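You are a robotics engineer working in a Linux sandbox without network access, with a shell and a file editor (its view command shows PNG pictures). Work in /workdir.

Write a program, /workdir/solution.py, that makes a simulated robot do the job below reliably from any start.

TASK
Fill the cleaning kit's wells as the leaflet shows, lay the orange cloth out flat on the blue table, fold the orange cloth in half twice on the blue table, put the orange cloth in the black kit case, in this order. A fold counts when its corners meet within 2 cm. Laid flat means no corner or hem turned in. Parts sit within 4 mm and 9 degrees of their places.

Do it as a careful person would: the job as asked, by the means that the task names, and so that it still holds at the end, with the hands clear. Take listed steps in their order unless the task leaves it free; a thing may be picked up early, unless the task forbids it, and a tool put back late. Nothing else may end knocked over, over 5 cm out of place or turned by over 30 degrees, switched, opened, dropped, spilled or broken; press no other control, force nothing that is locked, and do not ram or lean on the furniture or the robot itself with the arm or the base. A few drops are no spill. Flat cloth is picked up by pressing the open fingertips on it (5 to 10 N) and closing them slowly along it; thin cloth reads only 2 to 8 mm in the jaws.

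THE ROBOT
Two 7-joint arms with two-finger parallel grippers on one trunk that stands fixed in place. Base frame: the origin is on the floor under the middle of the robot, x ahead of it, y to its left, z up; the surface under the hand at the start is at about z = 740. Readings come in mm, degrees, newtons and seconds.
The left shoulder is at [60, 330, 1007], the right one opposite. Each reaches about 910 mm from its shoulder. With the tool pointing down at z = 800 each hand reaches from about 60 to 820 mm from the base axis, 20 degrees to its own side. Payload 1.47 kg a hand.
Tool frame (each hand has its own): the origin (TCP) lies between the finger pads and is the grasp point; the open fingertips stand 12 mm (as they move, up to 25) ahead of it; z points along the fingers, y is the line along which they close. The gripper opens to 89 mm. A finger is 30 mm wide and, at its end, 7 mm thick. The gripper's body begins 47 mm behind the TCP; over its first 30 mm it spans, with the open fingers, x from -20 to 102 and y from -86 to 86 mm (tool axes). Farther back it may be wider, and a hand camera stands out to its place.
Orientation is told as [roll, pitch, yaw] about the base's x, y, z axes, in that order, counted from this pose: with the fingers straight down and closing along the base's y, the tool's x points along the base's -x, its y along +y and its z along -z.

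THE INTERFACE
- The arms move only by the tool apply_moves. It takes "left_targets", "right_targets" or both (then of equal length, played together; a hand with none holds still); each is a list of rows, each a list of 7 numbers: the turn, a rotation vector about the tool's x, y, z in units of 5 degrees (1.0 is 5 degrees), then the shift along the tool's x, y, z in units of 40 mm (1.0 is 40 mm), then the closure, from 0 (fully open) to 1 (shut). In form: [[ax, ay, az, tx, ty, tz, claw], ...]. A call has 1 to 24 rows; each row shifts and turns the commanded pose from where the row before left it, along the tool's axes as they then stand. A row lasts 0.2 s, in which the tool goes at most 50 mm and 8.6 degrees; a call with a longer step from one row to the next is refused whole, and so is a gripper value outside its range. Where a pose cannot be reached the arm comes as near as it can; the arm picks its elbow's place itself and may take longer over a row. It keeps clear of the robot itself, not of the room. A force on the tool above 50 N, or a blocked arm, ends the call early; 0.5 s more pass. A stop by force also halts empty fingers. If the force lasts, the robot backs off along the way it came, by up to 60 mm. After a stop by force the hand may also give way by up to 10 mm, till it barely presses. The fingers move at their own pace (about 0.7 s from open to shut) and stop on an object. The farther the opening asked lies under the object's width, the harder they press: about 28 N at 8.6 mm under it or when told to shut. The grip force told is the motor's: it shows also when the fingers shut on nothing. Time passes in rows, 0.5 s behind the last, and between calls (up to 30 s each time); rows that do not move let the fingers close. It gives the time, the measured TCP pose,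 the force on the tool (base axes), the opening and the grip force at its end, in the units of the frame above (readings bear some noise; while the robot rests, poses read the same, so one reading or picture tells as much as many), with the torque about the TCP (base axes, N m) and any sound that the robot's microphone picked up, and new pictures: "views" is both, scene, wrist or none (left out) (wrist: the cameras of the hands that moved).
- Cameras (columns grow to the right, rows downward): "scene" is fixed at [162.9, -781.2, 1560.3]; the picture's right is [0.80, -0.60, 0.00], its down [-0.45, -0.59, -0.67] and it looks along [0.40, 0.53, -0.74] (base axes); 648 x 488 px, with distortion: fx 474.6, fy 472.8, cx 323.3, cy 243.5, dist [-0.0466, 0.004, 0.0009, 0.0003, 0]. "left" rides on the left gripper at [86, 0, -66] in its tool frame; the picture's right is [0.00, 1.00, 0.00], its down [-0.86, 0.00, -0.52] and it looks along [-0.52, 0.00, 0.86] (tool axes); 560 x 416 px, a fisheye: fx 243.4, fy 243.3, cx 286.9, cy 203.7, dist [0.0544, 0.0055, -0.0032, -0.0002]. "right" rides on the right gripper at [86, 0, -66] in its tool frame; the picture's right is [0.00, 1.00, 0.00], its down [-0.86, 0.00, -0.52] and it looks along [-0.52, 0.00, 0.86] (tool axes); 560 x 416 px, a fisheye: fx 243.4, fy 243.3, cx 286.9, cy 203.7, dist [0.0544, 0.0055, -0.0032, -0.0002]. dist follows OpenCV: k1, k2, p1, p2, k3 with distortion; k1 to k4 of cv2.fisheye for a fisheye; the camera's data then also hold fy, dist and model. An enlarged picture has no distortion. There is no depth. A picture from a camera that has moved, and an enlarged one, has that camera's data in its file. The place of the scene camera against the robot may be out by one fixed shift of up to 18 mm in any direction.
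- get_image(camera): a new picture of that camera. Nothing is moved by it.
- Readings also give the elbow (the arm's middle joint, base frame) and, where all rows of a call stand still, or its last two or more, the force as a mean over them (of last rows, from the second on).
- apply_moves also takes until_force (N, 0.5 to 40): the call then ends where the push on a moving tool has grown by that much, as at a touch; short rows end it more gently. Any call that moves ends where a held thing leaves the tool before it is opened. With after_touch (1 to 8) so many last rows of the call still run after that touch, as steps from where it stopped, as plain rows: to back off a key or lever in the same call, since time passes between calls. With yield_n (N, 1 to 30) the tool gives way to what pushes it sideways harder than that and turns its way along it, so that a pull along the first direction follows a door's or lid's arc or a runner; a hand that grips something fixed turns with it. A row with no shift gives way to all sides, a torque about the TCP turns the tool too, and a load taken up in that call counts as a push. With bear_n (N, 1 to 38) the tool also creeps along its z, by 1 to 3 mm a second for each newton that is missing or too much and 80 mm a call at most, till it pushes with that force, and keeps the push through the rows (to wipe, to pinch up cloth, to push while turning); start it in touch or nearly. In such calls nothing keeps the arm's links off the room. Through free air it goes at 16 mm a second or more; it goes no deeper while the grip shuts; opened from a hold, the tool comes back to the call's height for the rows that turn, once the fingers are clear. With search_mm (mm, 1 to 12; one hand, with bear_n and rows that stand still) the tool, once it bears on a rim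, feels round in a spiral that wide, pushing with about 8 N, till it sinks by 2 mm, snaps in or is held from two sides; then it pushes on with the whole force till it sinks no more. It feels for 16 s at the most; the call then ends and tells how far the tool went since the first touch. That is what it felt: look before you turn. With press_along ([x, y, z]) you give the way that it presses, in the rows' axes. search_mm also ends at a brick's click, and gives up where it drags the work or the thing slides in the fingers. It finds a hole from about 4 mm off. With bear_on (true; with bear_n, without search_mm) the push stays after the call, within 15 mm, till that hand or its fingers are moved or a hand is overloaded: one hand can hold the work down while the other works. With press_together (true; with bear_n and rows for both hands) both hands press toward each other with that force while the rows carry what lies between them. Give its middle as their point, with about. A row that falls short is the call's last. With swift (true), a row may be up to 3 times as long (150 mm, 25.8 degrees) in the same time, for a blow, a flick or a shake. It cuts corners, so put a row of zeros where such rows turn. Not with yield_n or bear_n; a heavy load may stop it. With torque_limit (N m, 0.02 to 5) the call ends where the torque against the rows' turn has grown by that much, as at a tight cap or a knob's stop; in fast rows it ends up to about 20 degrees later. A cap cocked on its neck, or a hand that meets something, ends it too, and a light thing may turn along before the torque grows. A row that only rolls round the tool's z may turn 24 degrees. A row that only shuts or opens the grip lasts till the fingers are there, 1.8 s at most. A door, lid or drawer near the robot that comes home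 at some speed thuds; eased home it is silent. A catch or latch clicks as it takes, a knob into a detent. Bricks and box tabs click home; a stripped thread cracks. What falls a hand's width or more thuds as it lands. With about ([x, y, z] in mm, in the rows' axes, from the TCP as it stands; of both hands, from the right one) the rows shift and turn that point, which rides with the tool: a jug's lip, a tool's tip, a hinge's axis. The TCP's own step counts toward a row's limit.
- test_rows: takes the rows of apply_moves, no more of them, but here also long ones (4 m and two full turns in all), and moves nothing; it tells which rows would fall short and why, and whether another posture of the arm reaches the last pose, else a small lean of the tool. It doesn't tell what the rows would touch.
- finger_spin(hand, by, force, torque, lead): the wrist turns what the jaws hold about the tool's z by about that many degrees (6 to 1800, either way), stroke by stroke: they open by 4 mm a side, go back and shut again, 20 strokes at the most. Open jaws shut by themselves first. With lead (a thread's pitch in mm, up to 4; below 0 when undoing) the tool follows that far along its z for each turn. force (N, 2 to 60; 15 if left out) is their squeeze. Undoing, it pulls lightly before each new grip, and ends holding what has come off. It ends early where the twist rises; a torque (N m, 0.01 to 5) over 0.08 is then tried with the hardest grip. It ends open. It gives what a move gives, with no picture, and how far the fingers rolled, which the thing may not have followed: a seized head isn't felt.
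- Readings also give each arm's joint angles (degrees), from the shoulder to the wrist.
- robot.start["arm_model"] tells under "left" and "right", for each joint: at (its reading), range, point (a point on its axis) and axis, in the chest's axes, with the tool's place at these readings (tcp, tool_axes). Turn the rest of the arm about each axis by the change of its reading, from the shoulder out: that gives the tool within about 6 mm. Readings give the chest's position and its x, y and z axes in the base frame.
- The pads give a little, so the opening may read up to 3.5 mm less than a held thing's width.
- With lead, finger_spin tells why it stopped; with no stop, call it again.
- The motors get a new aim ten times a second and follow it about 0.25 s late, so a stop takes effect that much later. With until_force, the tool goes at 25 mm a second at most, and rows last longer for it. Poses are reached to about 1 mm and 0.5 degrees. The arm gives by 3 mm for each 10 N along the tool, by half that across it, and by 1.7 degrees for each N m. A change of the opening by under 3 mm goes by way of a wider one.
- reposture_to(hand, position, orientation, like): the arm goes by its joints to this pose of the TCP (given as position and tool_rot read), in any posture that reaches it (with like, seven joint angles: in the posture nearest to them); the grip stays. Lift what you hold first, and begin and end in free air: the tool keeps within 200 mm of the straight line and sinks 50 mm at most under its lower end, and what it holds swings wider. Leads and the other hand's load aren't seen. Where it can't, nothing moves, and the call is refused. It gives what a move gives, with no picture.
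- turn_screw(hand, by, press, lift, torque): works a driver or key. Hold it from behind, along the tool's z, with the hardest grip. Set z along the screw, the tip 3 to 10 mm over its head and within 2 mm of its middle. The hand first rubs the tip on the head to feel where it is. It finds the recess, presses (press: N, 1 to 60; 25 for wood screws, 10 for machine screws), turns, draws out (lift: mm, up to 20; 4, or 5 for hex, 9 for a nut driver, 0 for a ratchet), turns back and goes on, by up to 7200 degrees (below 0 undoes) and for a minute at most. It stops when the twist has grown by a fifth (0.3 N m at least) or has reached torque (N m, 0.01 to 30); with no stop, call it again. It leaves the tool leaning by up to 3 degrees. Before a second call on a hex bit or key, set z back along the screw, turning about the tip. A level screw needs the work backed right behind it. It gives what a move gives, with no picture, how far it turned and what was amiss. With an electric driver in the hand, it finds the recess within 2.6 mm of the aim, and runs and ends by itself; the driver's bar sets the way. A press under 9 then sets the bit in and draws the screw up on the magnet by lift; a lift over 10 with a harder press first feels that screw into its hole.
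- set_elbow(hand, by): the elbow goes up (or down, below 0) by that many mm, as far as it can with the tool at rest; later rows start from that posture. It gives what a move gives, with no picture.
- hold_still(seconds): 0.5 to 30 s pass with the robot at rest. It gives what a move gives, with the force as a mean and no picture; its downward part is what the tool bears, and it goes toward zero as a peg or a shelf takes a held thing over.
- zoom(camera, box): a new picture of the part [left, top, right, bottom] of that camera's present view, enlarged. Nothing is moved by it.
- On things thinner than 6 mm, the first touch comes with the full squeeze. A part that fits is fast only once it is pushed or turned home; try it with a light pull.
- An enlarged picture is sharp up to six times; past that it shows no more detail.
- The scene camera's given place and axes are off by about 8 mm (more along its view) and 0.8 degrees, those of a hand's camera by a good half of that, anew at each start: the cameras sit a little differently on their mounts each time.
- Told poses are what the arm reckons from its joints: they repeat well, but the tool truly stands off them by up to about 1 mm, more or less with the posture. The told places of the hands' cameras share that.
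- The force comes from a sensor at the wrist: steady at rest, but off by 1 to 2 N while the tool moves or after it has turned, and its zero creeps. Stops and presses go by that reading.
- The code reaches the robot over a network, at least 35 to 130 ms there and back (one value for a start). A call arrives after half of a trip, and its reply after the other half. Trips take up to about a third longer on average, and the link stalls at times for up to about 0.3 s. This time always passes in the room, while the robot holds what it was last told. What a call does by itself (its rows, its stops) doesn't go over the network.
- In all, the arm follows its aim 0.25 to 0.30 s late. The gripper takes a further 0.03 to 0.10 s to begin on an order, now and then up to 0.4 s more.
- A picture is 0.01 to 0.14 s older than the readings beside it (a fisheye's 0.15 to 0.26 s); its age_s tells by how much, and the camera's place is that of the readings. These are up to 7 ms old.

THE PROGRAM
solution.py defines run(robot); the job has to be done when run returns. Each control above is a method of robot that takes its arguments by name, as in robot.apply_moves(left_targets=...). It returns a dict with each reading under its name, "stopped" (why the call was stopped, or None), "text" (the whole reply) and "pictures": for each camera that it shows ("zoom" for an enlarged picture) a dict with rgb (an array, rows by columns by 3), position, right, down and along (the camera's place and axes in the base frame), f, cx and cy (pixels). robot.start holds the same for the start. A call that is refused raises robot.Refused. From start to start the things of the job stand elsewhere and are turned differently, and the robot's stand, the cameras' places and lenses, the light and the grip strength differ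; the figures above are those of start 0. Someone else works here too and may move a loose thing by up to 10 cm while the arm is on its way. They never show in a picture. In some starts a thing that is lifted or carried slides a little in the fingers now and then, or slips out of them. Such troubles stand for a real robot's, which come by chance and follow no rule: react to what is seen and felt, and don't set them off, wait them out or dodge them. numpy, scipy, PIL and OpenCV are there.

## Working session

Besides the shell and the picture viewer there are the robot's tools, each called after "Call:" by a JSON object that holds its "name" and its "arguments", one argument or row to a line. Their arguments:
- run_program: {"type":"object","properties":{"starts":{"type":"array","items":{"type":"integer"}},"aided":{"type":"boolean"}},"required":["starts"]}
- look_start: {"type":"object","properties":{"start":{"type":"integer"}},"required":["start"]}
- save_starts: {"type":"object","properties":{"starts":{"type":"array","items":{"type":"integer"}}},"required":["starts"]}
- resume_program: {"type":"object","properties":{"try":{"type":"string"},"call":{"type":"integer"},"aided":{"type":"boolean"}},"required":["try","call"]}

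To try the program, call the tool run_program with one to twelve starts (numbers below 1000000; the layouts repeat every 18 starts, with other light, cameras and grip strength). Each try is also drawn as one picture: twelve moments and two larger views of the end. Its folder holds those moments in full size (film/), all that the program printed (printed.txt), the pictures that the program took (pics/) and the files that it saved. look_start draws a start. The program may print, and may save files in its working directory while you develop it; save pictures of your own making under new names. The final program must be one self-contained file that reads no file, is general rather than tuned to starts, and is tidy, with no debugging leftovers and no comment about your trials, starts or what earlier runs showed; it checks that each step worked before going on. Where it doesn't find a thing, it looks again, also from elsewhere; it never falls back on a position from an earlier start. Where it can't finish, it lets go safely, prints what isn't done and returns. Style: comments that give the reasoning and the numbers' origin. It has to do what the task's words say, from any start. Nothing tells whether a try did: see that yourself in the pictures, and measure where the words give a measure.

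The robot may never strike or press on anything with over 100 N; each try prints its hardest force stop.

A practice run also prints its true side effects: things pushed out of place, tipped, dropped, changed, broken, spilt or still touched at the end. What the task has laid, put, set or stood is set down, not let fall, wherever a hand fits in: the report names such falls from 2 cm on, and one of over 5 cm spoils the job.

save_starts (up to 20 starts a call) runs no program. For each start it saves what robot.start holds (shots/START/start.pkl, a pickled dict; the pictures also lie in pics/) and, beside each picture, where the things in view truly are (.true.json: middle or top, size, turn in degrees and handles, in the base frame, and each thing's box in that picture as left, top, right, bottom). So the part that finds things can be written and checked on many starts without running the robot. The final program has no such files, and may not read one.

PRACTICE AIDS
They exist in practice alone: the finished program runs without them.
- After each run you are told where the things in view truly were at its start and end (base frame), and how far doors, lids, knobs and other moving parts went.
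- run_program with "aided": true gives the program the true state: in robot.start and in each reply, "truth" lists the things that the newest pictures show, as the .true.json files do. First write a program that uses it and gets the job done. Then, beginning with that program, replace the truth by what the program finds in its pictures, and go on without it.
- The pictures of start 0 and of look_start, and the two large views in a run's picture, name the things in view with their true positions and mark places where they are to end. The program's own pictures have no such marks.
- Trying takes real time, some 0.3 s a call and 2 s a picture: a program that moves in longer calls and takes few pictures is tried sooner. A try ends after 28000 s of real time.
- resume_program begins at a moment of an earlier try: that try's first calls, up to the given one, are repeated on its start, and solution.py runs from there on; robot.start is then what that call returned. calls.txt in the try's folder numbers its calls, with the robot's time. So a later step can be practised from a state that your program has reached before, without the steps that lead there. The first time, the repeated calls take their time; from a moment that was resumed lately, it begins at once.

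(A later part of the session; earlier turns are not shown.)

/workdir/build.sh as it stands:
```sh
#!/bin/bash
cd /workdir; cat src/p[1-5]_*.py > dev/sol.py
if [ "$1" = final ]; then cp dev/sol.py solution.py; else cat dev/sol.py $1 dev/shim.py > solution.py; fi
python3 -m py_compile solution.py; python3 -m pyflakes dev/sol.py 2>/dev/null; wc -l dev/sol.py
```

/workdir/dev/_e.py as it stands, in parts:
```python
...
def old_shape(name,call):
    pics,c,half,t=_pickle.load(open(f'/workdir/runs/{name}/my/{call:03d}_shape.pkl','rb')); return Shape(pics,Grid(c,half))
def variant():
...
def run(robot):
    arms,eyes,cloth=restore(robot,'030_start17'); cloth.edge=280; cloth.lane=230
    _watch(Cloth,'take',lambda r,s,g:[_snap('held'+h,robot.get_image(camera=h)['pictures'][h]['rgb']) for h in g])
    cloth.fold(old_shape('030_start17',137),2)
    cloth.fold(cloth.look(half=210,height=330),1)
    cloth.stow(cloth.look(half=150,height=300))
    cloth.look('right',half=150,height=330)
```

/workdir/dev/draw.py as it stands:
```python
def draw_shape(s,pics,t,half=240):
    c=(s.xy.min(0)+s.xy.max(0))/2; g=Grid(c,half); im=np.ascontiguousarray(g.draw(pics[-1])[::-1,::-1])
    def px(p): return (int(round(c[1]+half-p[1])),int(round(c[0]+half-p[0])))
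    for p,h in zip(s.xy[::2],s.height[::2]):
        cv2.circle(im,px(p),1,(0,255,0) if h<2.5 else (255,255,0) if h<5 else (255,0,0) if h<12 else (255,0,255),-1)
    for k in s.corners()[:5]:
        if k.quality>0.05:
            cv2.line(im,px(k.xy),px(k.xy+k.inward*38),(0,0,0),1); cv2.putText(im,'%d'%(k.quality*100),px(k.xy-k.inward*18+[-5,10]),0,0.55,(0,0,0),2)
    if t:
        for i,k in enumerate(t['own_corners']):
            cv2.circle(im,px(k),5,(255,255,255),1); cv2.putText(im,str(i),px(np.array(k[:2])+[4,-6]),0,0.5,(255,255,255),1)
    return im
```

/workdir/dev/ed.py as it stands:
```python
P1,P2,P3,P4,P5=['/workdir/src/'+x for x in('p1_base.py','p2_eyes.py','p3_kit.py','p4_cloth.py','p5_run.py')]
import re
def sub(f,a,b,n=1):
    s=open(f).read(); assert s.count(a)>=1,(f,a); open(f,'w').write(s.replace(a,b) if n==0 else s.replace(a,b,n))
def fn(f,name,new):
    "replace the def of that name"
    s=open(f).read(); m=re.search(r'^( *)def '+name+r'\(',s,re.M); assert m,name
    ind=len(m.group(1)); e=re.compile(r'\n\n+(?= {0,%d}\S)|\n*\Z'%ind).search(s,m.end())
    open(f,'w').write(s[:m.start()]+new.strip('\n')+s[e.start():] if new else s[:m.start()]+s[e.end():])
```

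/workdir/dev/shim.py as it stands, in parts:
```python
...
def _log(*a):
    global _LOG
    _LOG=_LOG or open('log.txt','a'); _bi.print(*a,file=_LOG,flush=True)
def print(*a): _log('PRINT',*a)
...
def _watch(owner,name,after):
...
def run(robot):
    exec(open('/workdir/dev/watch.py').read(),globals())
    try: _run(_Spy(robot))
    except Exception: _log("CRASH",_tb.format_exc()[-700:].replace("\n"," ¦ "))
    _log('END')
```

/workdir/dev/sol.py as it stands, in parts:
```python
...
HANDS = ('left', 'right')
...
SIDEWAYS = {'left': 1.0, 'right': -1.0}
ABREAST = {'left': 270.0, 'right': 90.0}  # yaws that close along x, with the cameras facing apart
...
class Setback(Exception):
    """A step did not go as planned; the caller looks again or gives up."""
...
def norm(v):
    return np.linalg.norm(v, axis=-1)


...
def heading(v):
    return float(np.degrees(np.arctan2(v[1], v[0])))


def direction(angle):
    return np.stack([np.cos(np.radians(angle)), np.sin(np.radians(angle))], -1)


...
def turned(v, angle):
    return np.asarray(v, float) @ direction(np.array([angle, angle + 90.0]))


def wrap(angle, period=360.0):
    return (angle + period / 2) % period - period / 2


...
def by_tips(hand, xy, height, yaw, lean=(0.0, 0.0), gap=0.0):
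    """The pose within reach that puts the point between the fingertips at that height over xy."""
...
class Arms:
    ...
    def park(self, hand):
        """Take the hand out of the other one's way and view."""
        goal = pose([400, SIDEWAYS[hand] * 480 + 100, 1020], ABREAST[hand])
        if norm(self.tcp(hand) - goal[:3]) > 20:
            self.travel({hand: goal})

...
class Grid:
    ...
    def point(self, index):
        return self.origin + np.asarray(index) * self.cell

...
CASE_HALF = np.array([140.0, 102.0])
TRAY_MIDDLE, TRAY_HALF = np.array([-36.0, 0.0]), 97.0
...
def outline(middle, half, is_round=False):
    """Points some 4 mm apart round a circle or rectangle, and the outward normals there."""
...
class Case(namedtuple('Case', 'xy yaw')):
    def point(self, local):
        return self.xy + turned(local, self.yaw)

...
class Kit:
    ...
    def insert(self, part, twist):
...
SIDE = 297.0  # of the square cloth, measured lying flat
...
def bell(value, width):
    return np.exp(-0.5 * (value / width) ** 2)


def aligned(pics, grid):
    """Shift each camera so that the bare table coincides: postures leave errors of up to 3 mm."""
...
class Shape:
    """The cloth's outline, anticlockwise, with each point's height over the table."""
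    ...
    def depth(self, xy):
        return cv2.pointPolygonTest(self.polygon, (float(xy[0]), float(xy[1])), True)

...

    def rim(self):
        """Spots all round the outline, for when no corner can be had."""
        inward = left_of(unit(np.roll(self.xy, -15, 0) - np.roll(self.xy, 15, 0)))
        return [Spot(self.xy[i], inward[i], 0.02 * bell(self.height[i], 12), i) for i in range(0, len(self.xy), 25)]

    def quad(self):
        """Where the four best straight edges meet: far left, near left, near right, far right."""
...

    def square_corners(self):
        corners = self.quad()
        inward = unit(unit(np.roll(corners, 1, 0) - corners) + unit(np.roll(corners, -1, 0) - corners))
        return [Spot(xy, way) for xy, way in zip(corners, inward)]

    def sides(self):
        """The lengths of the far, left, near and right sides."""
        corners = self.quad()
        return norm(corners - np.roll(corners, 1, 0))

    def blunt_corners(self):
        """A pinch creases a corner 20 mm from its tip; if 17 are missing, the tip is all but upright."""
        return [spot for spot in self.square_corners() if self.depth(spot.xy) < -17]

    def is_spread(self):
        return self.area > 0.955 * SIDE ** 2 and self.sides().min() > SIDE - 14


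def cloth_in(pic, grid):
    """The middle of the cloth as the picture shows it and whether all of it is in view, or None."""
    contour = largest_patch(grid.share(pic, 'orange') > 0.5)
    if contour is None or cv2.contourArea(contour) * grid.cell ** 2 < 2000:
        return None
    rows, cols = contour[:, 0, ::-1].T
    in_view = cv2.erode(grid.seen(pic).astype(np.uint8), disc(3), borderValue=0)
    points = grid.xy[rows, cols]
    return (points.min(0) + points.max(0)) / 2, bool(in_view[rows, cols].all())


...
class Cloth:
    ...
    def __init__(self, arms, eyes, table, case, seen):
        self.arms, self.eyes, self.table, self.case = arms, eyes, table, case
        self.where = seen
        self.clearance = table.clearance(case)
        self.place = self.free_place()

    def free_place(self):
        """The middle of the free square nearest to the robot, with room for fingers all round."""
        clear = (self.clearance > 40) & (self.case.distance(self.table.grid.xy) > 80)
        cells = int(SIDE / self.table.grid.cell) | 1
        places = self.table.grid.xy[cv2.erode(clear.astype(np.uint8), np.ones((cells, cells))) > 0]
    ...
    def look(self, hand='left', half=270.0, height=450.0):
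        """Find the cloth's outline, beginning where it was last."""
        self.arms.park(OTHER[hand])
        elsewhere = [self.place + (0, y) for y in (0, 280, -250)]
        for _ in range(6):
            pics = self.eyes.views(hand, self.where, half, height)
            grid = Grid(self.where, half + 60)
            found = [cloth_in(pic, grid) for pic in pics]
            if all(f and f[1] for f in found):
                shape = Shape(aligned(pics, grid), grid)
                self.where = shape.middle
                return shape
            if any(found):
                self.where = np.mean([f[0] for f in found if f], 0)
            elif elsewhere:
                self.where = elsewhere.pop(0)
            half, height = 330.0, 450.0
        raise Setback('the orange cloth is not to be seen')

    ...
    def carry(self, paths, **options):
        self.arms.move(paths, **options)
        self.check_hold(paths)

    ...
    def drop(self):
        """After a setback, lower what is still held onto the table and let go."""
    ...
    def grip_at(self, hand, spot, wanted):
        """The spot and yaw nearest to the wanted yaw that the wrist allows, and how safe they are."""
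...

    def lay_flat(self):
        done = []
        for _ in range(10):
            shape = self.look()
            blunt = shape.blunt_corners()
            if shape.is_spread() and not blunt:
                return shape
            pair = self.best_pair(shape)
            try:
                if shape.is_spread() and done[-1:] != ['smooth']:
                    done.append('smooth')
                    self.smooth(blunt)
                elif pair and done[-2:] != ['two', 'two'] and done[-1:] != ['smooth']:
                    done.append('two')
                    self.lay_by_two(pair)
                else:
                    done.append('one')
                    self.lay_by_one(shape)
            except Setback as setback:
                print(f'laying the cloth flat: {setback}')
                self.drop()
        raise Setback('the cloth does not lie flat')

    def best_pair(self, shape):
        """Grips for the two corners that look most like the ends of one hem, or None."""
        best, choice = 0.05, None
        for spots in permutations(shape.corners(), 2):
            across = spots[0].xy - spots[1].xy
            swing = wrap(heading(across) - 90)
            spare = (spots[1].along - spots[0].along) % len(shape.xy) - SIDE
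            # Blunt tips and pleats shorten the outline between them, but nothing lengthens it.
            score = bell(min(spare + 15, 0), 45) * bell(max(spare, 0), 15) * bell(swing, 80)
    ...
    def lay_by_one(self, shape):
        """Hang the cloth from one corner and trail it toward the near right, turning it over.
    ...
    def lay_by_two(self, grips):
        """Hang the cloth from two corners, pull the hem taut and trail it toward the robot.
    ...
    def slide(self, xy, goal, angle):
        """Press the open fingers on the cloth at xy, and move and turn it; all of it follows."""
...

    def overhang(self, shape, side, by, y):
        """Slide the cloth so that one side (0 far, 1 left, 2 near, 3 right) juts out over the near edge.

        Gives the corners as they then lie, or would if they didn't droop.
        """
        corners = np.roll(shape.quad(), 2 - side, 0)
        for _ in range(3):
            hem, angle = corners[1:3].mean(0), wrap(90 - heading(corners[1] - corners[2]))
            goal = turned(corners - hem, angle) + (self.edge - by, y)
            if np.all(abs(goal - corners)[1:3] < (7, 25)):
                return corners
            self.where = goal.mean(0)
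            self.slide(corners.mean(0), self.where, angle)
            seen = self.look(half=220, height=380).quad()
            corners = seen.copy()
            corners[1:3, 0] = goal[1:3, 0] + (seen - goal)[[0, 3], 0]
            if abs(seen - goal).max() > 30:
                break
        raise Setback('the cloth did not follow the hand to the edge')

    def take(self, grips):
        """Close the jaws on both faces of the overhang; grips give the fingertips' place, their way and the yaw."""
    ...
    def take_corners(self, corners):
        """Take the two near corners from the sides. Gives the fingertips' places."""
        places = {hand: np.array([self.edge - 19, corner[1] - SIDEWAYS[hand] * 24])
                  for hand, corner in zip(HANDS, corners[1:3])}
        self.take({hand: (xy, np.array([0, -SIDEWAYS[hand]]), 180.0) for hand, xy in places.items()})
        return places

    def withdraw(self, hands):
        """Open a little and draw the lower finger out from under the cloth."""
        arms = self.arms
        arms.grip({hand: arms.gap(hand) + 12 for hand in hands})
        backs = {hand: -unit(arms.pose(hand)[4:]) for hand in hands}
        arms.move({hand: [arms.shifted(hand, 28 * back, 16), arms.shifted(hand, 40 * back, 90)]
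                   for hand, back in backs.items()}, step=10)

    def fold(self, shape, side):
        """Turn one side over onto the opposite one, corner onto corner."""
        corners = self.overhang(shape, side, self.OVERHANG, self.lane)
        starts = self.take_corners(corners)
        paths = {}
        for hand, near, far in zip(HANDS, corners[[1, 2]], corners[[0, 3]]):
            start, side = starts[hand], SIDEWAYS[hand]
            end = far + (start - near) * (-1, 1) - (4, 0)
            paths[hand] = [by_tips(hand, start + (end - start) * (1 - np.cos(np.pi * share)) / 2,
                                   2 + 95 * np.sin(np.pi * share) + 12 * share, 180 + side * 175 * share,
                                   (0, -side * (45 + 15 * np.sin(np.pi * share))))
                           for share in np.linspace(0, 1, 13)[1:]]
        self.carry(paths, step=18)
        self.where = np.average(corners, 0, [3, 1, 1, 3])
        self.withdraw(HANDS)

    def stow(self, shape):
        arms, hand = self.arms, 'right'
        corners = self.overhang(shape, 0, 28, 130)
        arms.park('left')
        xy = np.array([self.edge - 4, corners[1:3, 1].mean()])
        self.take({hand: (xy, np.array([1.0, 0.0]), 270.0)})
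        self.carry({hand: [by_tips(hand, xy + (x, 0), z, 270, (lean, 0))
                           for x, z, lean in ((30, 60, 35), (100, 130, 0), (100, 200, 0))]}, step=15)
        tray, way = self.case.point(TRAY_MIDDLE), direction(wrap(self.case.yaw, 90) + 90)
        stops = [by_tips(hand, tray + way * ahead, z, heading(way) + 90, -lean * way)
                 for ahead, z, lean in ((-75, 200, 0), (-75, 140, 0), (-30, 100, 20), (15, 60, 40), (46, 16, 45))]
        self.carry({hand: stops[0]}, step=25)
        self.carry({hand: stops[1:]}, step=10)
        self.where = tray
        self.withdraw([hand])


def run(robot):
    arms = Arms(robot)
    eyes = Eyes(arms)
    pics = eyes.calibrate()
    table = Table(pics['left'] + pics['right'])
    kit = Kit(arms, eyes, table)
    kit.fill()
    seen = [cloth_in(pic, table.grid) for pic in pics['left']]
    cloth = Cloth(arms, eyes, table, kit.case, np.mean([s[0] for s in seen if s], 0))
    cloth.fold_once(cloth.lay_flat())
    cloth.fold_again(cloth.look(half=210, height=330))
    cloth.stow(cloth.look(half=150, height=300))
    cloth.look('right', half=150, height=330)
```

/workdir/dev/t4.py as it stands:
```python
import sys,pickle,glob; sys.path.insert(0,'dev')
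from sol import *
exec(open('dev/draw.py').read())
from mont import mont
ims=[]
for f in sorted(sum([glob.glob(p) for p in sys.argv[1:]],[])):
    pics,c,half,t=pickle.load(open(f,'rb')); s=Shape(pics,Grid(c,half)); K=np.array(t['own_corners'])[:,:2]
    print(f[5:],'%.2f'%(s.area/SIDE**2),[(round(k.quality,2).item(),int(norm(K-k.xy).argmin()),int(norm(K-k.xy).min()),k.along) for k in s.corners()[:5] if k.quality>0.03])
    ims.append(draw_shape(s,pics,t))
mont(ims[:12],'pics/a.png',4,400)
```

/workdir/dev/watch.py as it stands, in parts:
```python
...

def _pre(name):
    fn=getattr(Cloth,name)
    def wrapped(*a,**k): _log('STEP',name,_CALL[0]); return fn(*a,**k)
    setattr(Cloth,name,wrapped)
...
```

View /workdir/pics/a.png

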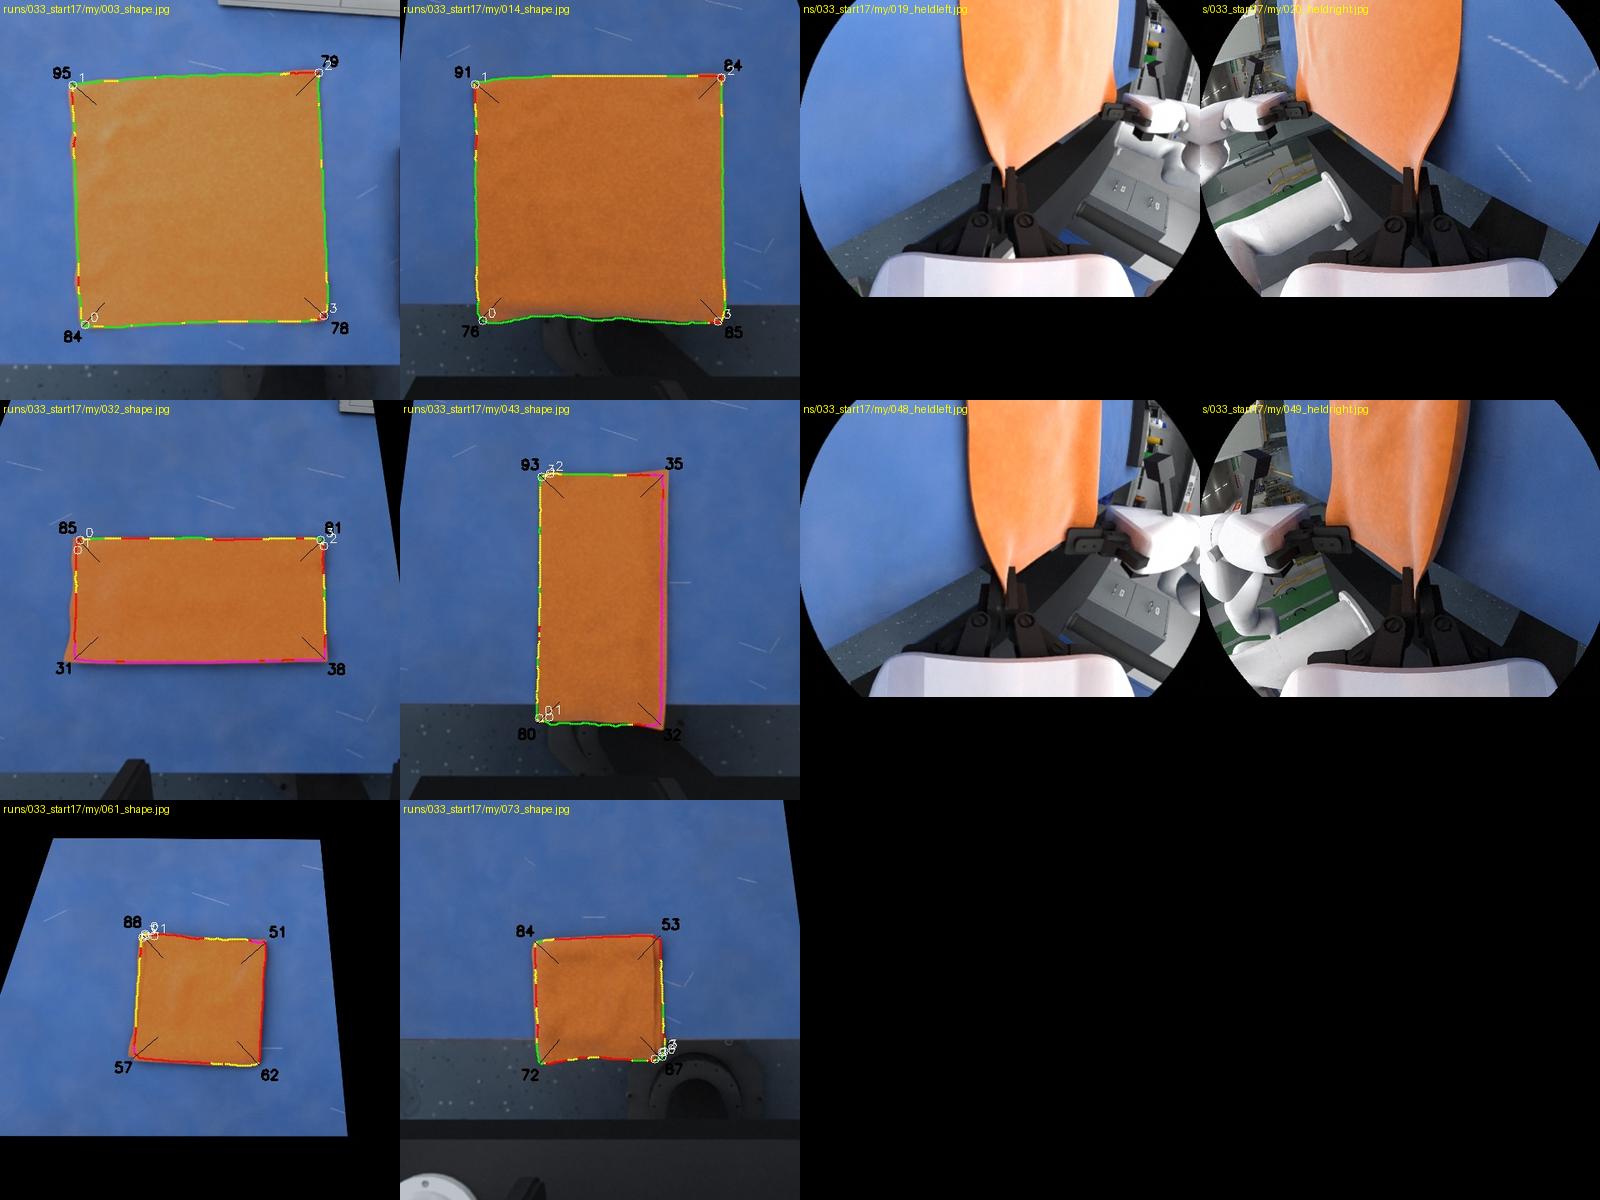

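```bash
cd /workdir
python3 - <<'E'
import sys; sys.path.insert(0,'dev')
from ed import *
sub(P4,"""    def rim(self):""",'''    def best_hem(self):
        """The two corners that look most like the ends of one hem, anticlockwise, or None."""
        best, ends = 0.12, None
        for first, last in permutations(self.corners(), 2):
            length = (last.along - first.along) % len(self.xy)
            low = np.mean(np.roll(self.height, -first.along)[:length] < 5)  # a folded edge stands higher
            # Blunt tips and pleats shorten the outline between them, but nothing lengthens it.
            fit = bell(min(length - SIDE + 15, 0), 45) * bell(max(length - SIDE, 0), 15)
            score = np.sqrt(first.quality * last.quality) * fit * min(2 * low, 1)
            if score > best and norm(first.xy - last.xy) > 190:
                best, ends = score, (first, last)
        return ends

    def rim(self):''')
fn(P4,'square_corners','')
fn(P4,'blunt_corners','''
    def lacks(self):
        """How far the cloth stops short of each corner of its quad."""
        return -np.array([self.depth(corner) for corner in self.quad()])
''')
fn(P4,'is_spread','''
    def is_flat(self):
        """The smallest tip that turns in lacks 13 mm, the narrowest hem 20."""
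        return self.area > 0.96 * SIDE ** 2 and self.sides().min() > SIDE - 12 and self.lacks().max() < 10.5
''')
fn(P4,'lay_flat','''
    def lay_flat(self):
        done = []
        for _ in range(14):
            shape = self.look()
            if shape.is_flat():
                return shape
            hem = shape.best_hem()
            lacks = shape.lacks()
            faults = lacks + np.roll(lacks, 1) + 3 * abs(shape.sides() - SIDE) + (8, 4, 0, 4)
            try:
                if shape.area > 0.85 * SIDE ** 2 and faults.min() < 60 and done[-3:] != ['edge'] * 3:
                    done.append('edge')
                    self.lay_by_edge(shape, faults.argmin())
                elif hem and done[-2:] != ['two', 'two']:
                    grips, swing, safety = self.hem_grips(hem)
                    if safety < 0.25 and done[-1:] != ['turn']:
                        done.append('turn')
                        self.where = self.place + (40, 0)
                        self.slide(shape.middle, self.where, -swing)
                    else:
                        done.append('two')
                        self.lay_by_two(grips)
                else:
                    done.append('one')
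                    self.lay_by_one(shape)
            except Setback as setback:
                print(f'laying the cloth flat: {setback}')
                self.drop()
        raise Setback('the cloth does not lie flat')
''')
fn(P4,'best_pair','''
    def hem_grips(self, ends):
        """Grips for a hem's two ends, the hem's angle to the table's edge, and how safe they are."""
        swing, grips, safety = wrap(heading(ends[0].xy - ends[1].xy) - 90), {}, 1.0
        for hand, spot in zip(HANDS, ends):
            twist = wrap(heading(spot.inward) - swing)
            grips[hand], safe = self.grip_at(hand, spot, ABREAST[hand] + swing + twist)
            safety *= safe
        return grips, swing, safety * (abs(swing) < 60)  # beyond that, one arm is in the other's way
''')
fn(P4,'smooth','''
    def lay_by_edge(self, shape, side):
        """Hang the cloth from one side and draw it over the table's edge, which wipes out what is turned in."""
        starts = self.take_corners(self.overhang(shape, side))
        stops = ((45, 70, 45, 50), (130, 140, 90, 55), (150, 320, 90, 55), (-8, 320, 90, 55), (-8, 215, 90, 55),
                 (190, 90, 120, 55), (290, 40, 160, 50), (340, 14, 175, 45))
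        self.carry({hand: [by_tips(hand, starts[hand] + (x, 0), z, 180 + side * roll, (0, -side * lean))
                           for x, z, roll, lean in stops] for hand, side in SIDEWAYS.items()}, step=22)
        self.where = np.mean(list(starts.values()), 0) + (200, 0)
        self.withdraw(HANDS)
''')
fn(P4,'overhang','''
    def overhang(self, shape, side, by=24.0):
        """Slide the cloth so that one side (0 far, 1 left, 2 near, 3 right) juts out over the near edge."""
        corners = np.roll(shape.quad(), 2 - side, 0)
        angle = wrap(90 - heading(corners[1] - corners[2]))
        goal = turned(corners - corners[1], angle) + (self.edge - by, self.lane)
        self.where = goal.mean(0)
        self.slide(corners.mean(0), self.where, angle)
        corners = self.look(half=220, height=380).quad()
        if abs(corners - goal).max() > 30:
            raise Setback('the cloth did not follow the hand to the edge')
        return corners
''')
fn(P4,'fold','''
    def fold(self, shape, side):
        """Turn one side over onto the opposite one, corner onto corner."""
        corners = self.overhang(shape, side)
        starts = self.take_corners(corners)
        paths = {}
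        for hand, far in zip(HANDS, corners[[0, 3]]):
            start, side = starts[hand], SIDEWAYS[hand]
            end = far - (9, side * 24)
            paths[hand] = [by_tips(hand, start + (end - start) * (1 - np.cos(np.pi * share)) / 2,
                                   2 + 95 * np.sin(np.pi * share) + 12 * share, 180 + side * 175 * share,
                                   (0, -side * (45 + 15 * np.sin(np.pi * share))))
                           for share in np.linspace(0, 1, 13)[1:]]
        self.carry(paths, step=18)
        self.where = np.average(corners, 0, [3, 1, 1, 3])
        self.withdraw(HANDS)
''')
fn(P4,'stow','''
    def stow(self, shape):
        arms, hand = self.arms, 'right'
        corner = self.overhang(shape, 0, 26)[2]
        arms.park('left')
        xy = np.array([self.edge - 19, corner[1] + 28])
        self.take({hand: (xy, np.array([0.0, 1.0]), 180.0)})
        self.carry({hand: [by_tips(hand, xy + shift, z, yaw, (0, 45))
                           for shift, z, yaw in ((25, 60, 150), (75, 140, 105), (110, 240, 90))]}, step=15)
        tray, skew = self.case.point(TRAY_MIDDLE), wrap(self.case.yaw, 90)
        stops = [by_tips(hand, tray + turned(xy, skew), z, yaw + skew, 45 * direction(450 - yaw + skew))
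                 for xy, z, yaw in (((70, -70), 240, 225), ((70, -70), 195, 225), ((15, -20), 135, 215),
                                    ((-35, 22), 70, 195), ((-62, 44), 18, 182))]
        self.carry({hand: [by_tips(hand, tray + (40, 150), 250, 160, (-42, 15)), stops[0]]}, step=25)
        self.carry({hand: stops[1:]}, step=10)
        self.where = tray
        self.withdraw([hand])
''')
sub(P4,"    OVERHANG = 22.0\n".replace('22','24'),"")
sub(P4,"""        self.place = self.free_place()
""","""        self.place = self.free_place()
        self.edge = self.place[0] - SIDE / 2 - 40  # the table's near edge; every look refines it
        # Where the cloth's left side goes for work at that edge: the left wrist must stay 300
        # from its own shoulder, and the right hand needs 100 beside the case.
        self.lane = max(523 - self.edge / 2, case.point(outline(0, CASE_HALF)[0])[:, 1].max() + 100 + SIDE)
""")
sub(P4,"""                shape = Shape(aligned(pics, grid), grid)
                self.where = shape.middle
""","""                pics = aligned(pics, grid)
                shape = Shape(pics, grid)
                self.where, self.edge = shape.middle, near_edge(pics, grid, self.edge)
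""")
sub(P4,"""def cloth_in(""",'''def near_edge(pics, grid, guess):
    """The x at which the blue begins, or the guess if the pictures don't show it."""
    found = []
    for pic in pics:
        blue, seen = grid.share(pic, 'table'), grid.seen(pic) & (grid.share(pic, 'orange') < 0.5)
        rows = np.flatnonzero(abs(grid.xy[:, 0, 0] - guess) < 20)
        if len(rows) > 35:
            clear = seen[rows].all(0) & (blue[rows[:3]].max(0) < 0.1) & (blue[rows[-3:]].min(0) > 0.9)
            found += list(grid.xy[rows[-1], 0, 0] + 0.5 - blue[rows].sum(0)[clear])
    return float(np.median(found)) if len(found) > 60 else guess


def cloth_in(''')
sub(P5,"""    cloth.fold_once(cloth.lay_flat())
    cloth.fold_again(cloth.look(half=210, height=330))""","""    cloth.fold(cloth.lay_flat(), 2)
    cloth.fold(cloth.look(half=210, height=330), 1)""")
sub('dev/watch.py',"def _pre(name):","_watch(globals(),'near_edge',lambda r,p,g,e:_log('EDGE %.1f'%r))\ndef _pre(name):")
sub('dev/watch.py',"_log('STEP',name,_CALL[0])","_log('STEP',name if name!='fold' else 'fold_once' if a[1].area>6e4 else 'fold_again',_CALL[0])")
sub('dev/S',"        if w[0]=='STEP': step","        if w[:2]==['STEP','slide'] and fresh: skip=1\n        elif w[0]=='SHAPE' and skip: skip=0\n        elif w[0]=='STEP': fresh=1; step")
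sub('dev/S',"clock=0","clock=0; skip=fresh=0")
sub('dev/S',"            t=f'{step}:'","            t=f'{step}:'; fresh=0")
sub('dev/S',"out.append(l.strip()[-300:])","out.append('!!'+(l.split('Setback:')[-1].strip() if 'Setback:' in l else l.strip()[-300:]))")
sub('dev/S',"[:90]+'>')","[:110].replace('laying the cloth flat: ','').replace('the cloth is not in the fingers','miss')+'>')")
sub('dev/t4.py',"if k.quality>0.03])","if k.quality>0.03][:0],(lambda h:h and [(int(norm(K-k.xy).argmin()),int(norm(K-k.xy).min())) for k in h])(s.best_hem()))")
E
./build.sh; python3 dev/t4.py 'runs/030_start[2478]/my/*shape.pkl' 'runs/030_start12/my/[12]*shape.pkl' 'runs/030_start[59]/my/1[01]*shape.pkl' | sed 's/_shape.pkl//; s/030_start//; s/\/my//; s/\[\] //' | tr '\n' ';'
```

```text
1240 dev/sol.py
12/132 0.20 [(2, 1), (3, 26)];12/150 0.42 None;12/172 0.95 [(3, 3), (0, 2)];12/190 0.35 None;12/208 0.32 [(3, 2), (2, 36)];12/230 0.98 [(0, 1), (3, 40)];12/240 0.99 [(0, 2), (3, 40)];12/258 0.59 [(3, 33), (0, 4)];12/280 0.99 [(3, 7), (0, 4)];12/298 0.49 [(2, 14), (0, 3)];2/135 0.23 [(2, 91), (3, 1)];2/153 0.58 [(0, 1), (3, 6)];2/173 0.54 [(0, 1), (3, 14)];2/193 0.49 [(0, 1), (3, 22)];2/205 0.46 [(0, 2), (3, 19)];2/219 0.39 [(1, 31), (3, 62)];2/241 0.62 [(3, 13), (2, 2)];2/259 0.32 None;2/282 0.46 [(1, 17), (0, 31)];2/300 0.28 None;4/096 0.27 [(2, 76), (3, 2)];4/114 0.67 [(0, 2), (3, 34)];4/131 0.35 [(0, 64), (3, 0)];4/153 0.87 [(3, 1), (2, 4)];4/171 0.31 [(2, 5), (3, 16)];4/193 0.98 [(2, 1), (3, 26)];4/205 0.98 [(2, 0), (3, 38)];4/223 0.42 [(0, 3), (3, 21)];4/241 0.47 [(3, 6), (0, 2)];4/259 0.45 [(0, 2), (3, 45)];5/115 0.50 [(0, 1), (1, 16)];7/153 0.26 [(2, 77), (3, 0)];7/171 0.76 [(0, 14), (3, 13)];7/193 0.89 [(2, 29), (1, 23)];7/215 0.89 [(2, 29), (1, 22)];7/233 0.39 [(1, 9), (2, 0)];7/255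 0.55 [(1, 0), (2, 1)];7/277 0.59 [(2, 1), (3, 12)];7/295 0.41 [(0, 1), (3, 68)];7/317 0.86 [(2, 6), (1, 8)];7/339 0.88 [(2, 6), (1, 33)];8/093 0.29 [(2, 3), (3, 1)];8/115 0.46 [(2, 6), (3, 1)];8/133 0.50 None;8/155 0.74 [(2, 1), (1, 3)];8/177 0.73 [(2, 1), (1, 2)];8/195 0.46 [(1, 12), (2, 1)];8/215 0.60 [(1, 0), (0, 1)];8/237 0.76 [(0, 0), (3, 10)];8/255 0.49 [(3, 8), (0, 3)];8/277 0.99 [(2, 1), (3, 14)];9/109 0.52 [(0, 0), (3, 8)];
```

```bash
cd /workdir && ls && ls dev && wc -l src/*
```

```text
__pycache__
build.sh
dev
pics
runs
shots
solution.py
src
start0
B
C
L
S
__pycache__
_e.py
base.py
calib.py
cam.py
counter
dbg.py
draw.py
e1.py
e2.py
e3.py
e4.py
ed.py
exp.py
ik.py
mont.py
mounts022.pkl
queue
shim.py
sol.py
t1.py
t2.py
t3.py
t4.py
t5.py
t6.py
t7.py
watch.py
x.py
  242 src/p1_base.py
  208 src/p2_eyes.py
  301 src/p3_kit.py
  474 src/p4_cloth.py
   15 src/p5_run.py
 1240 total
```

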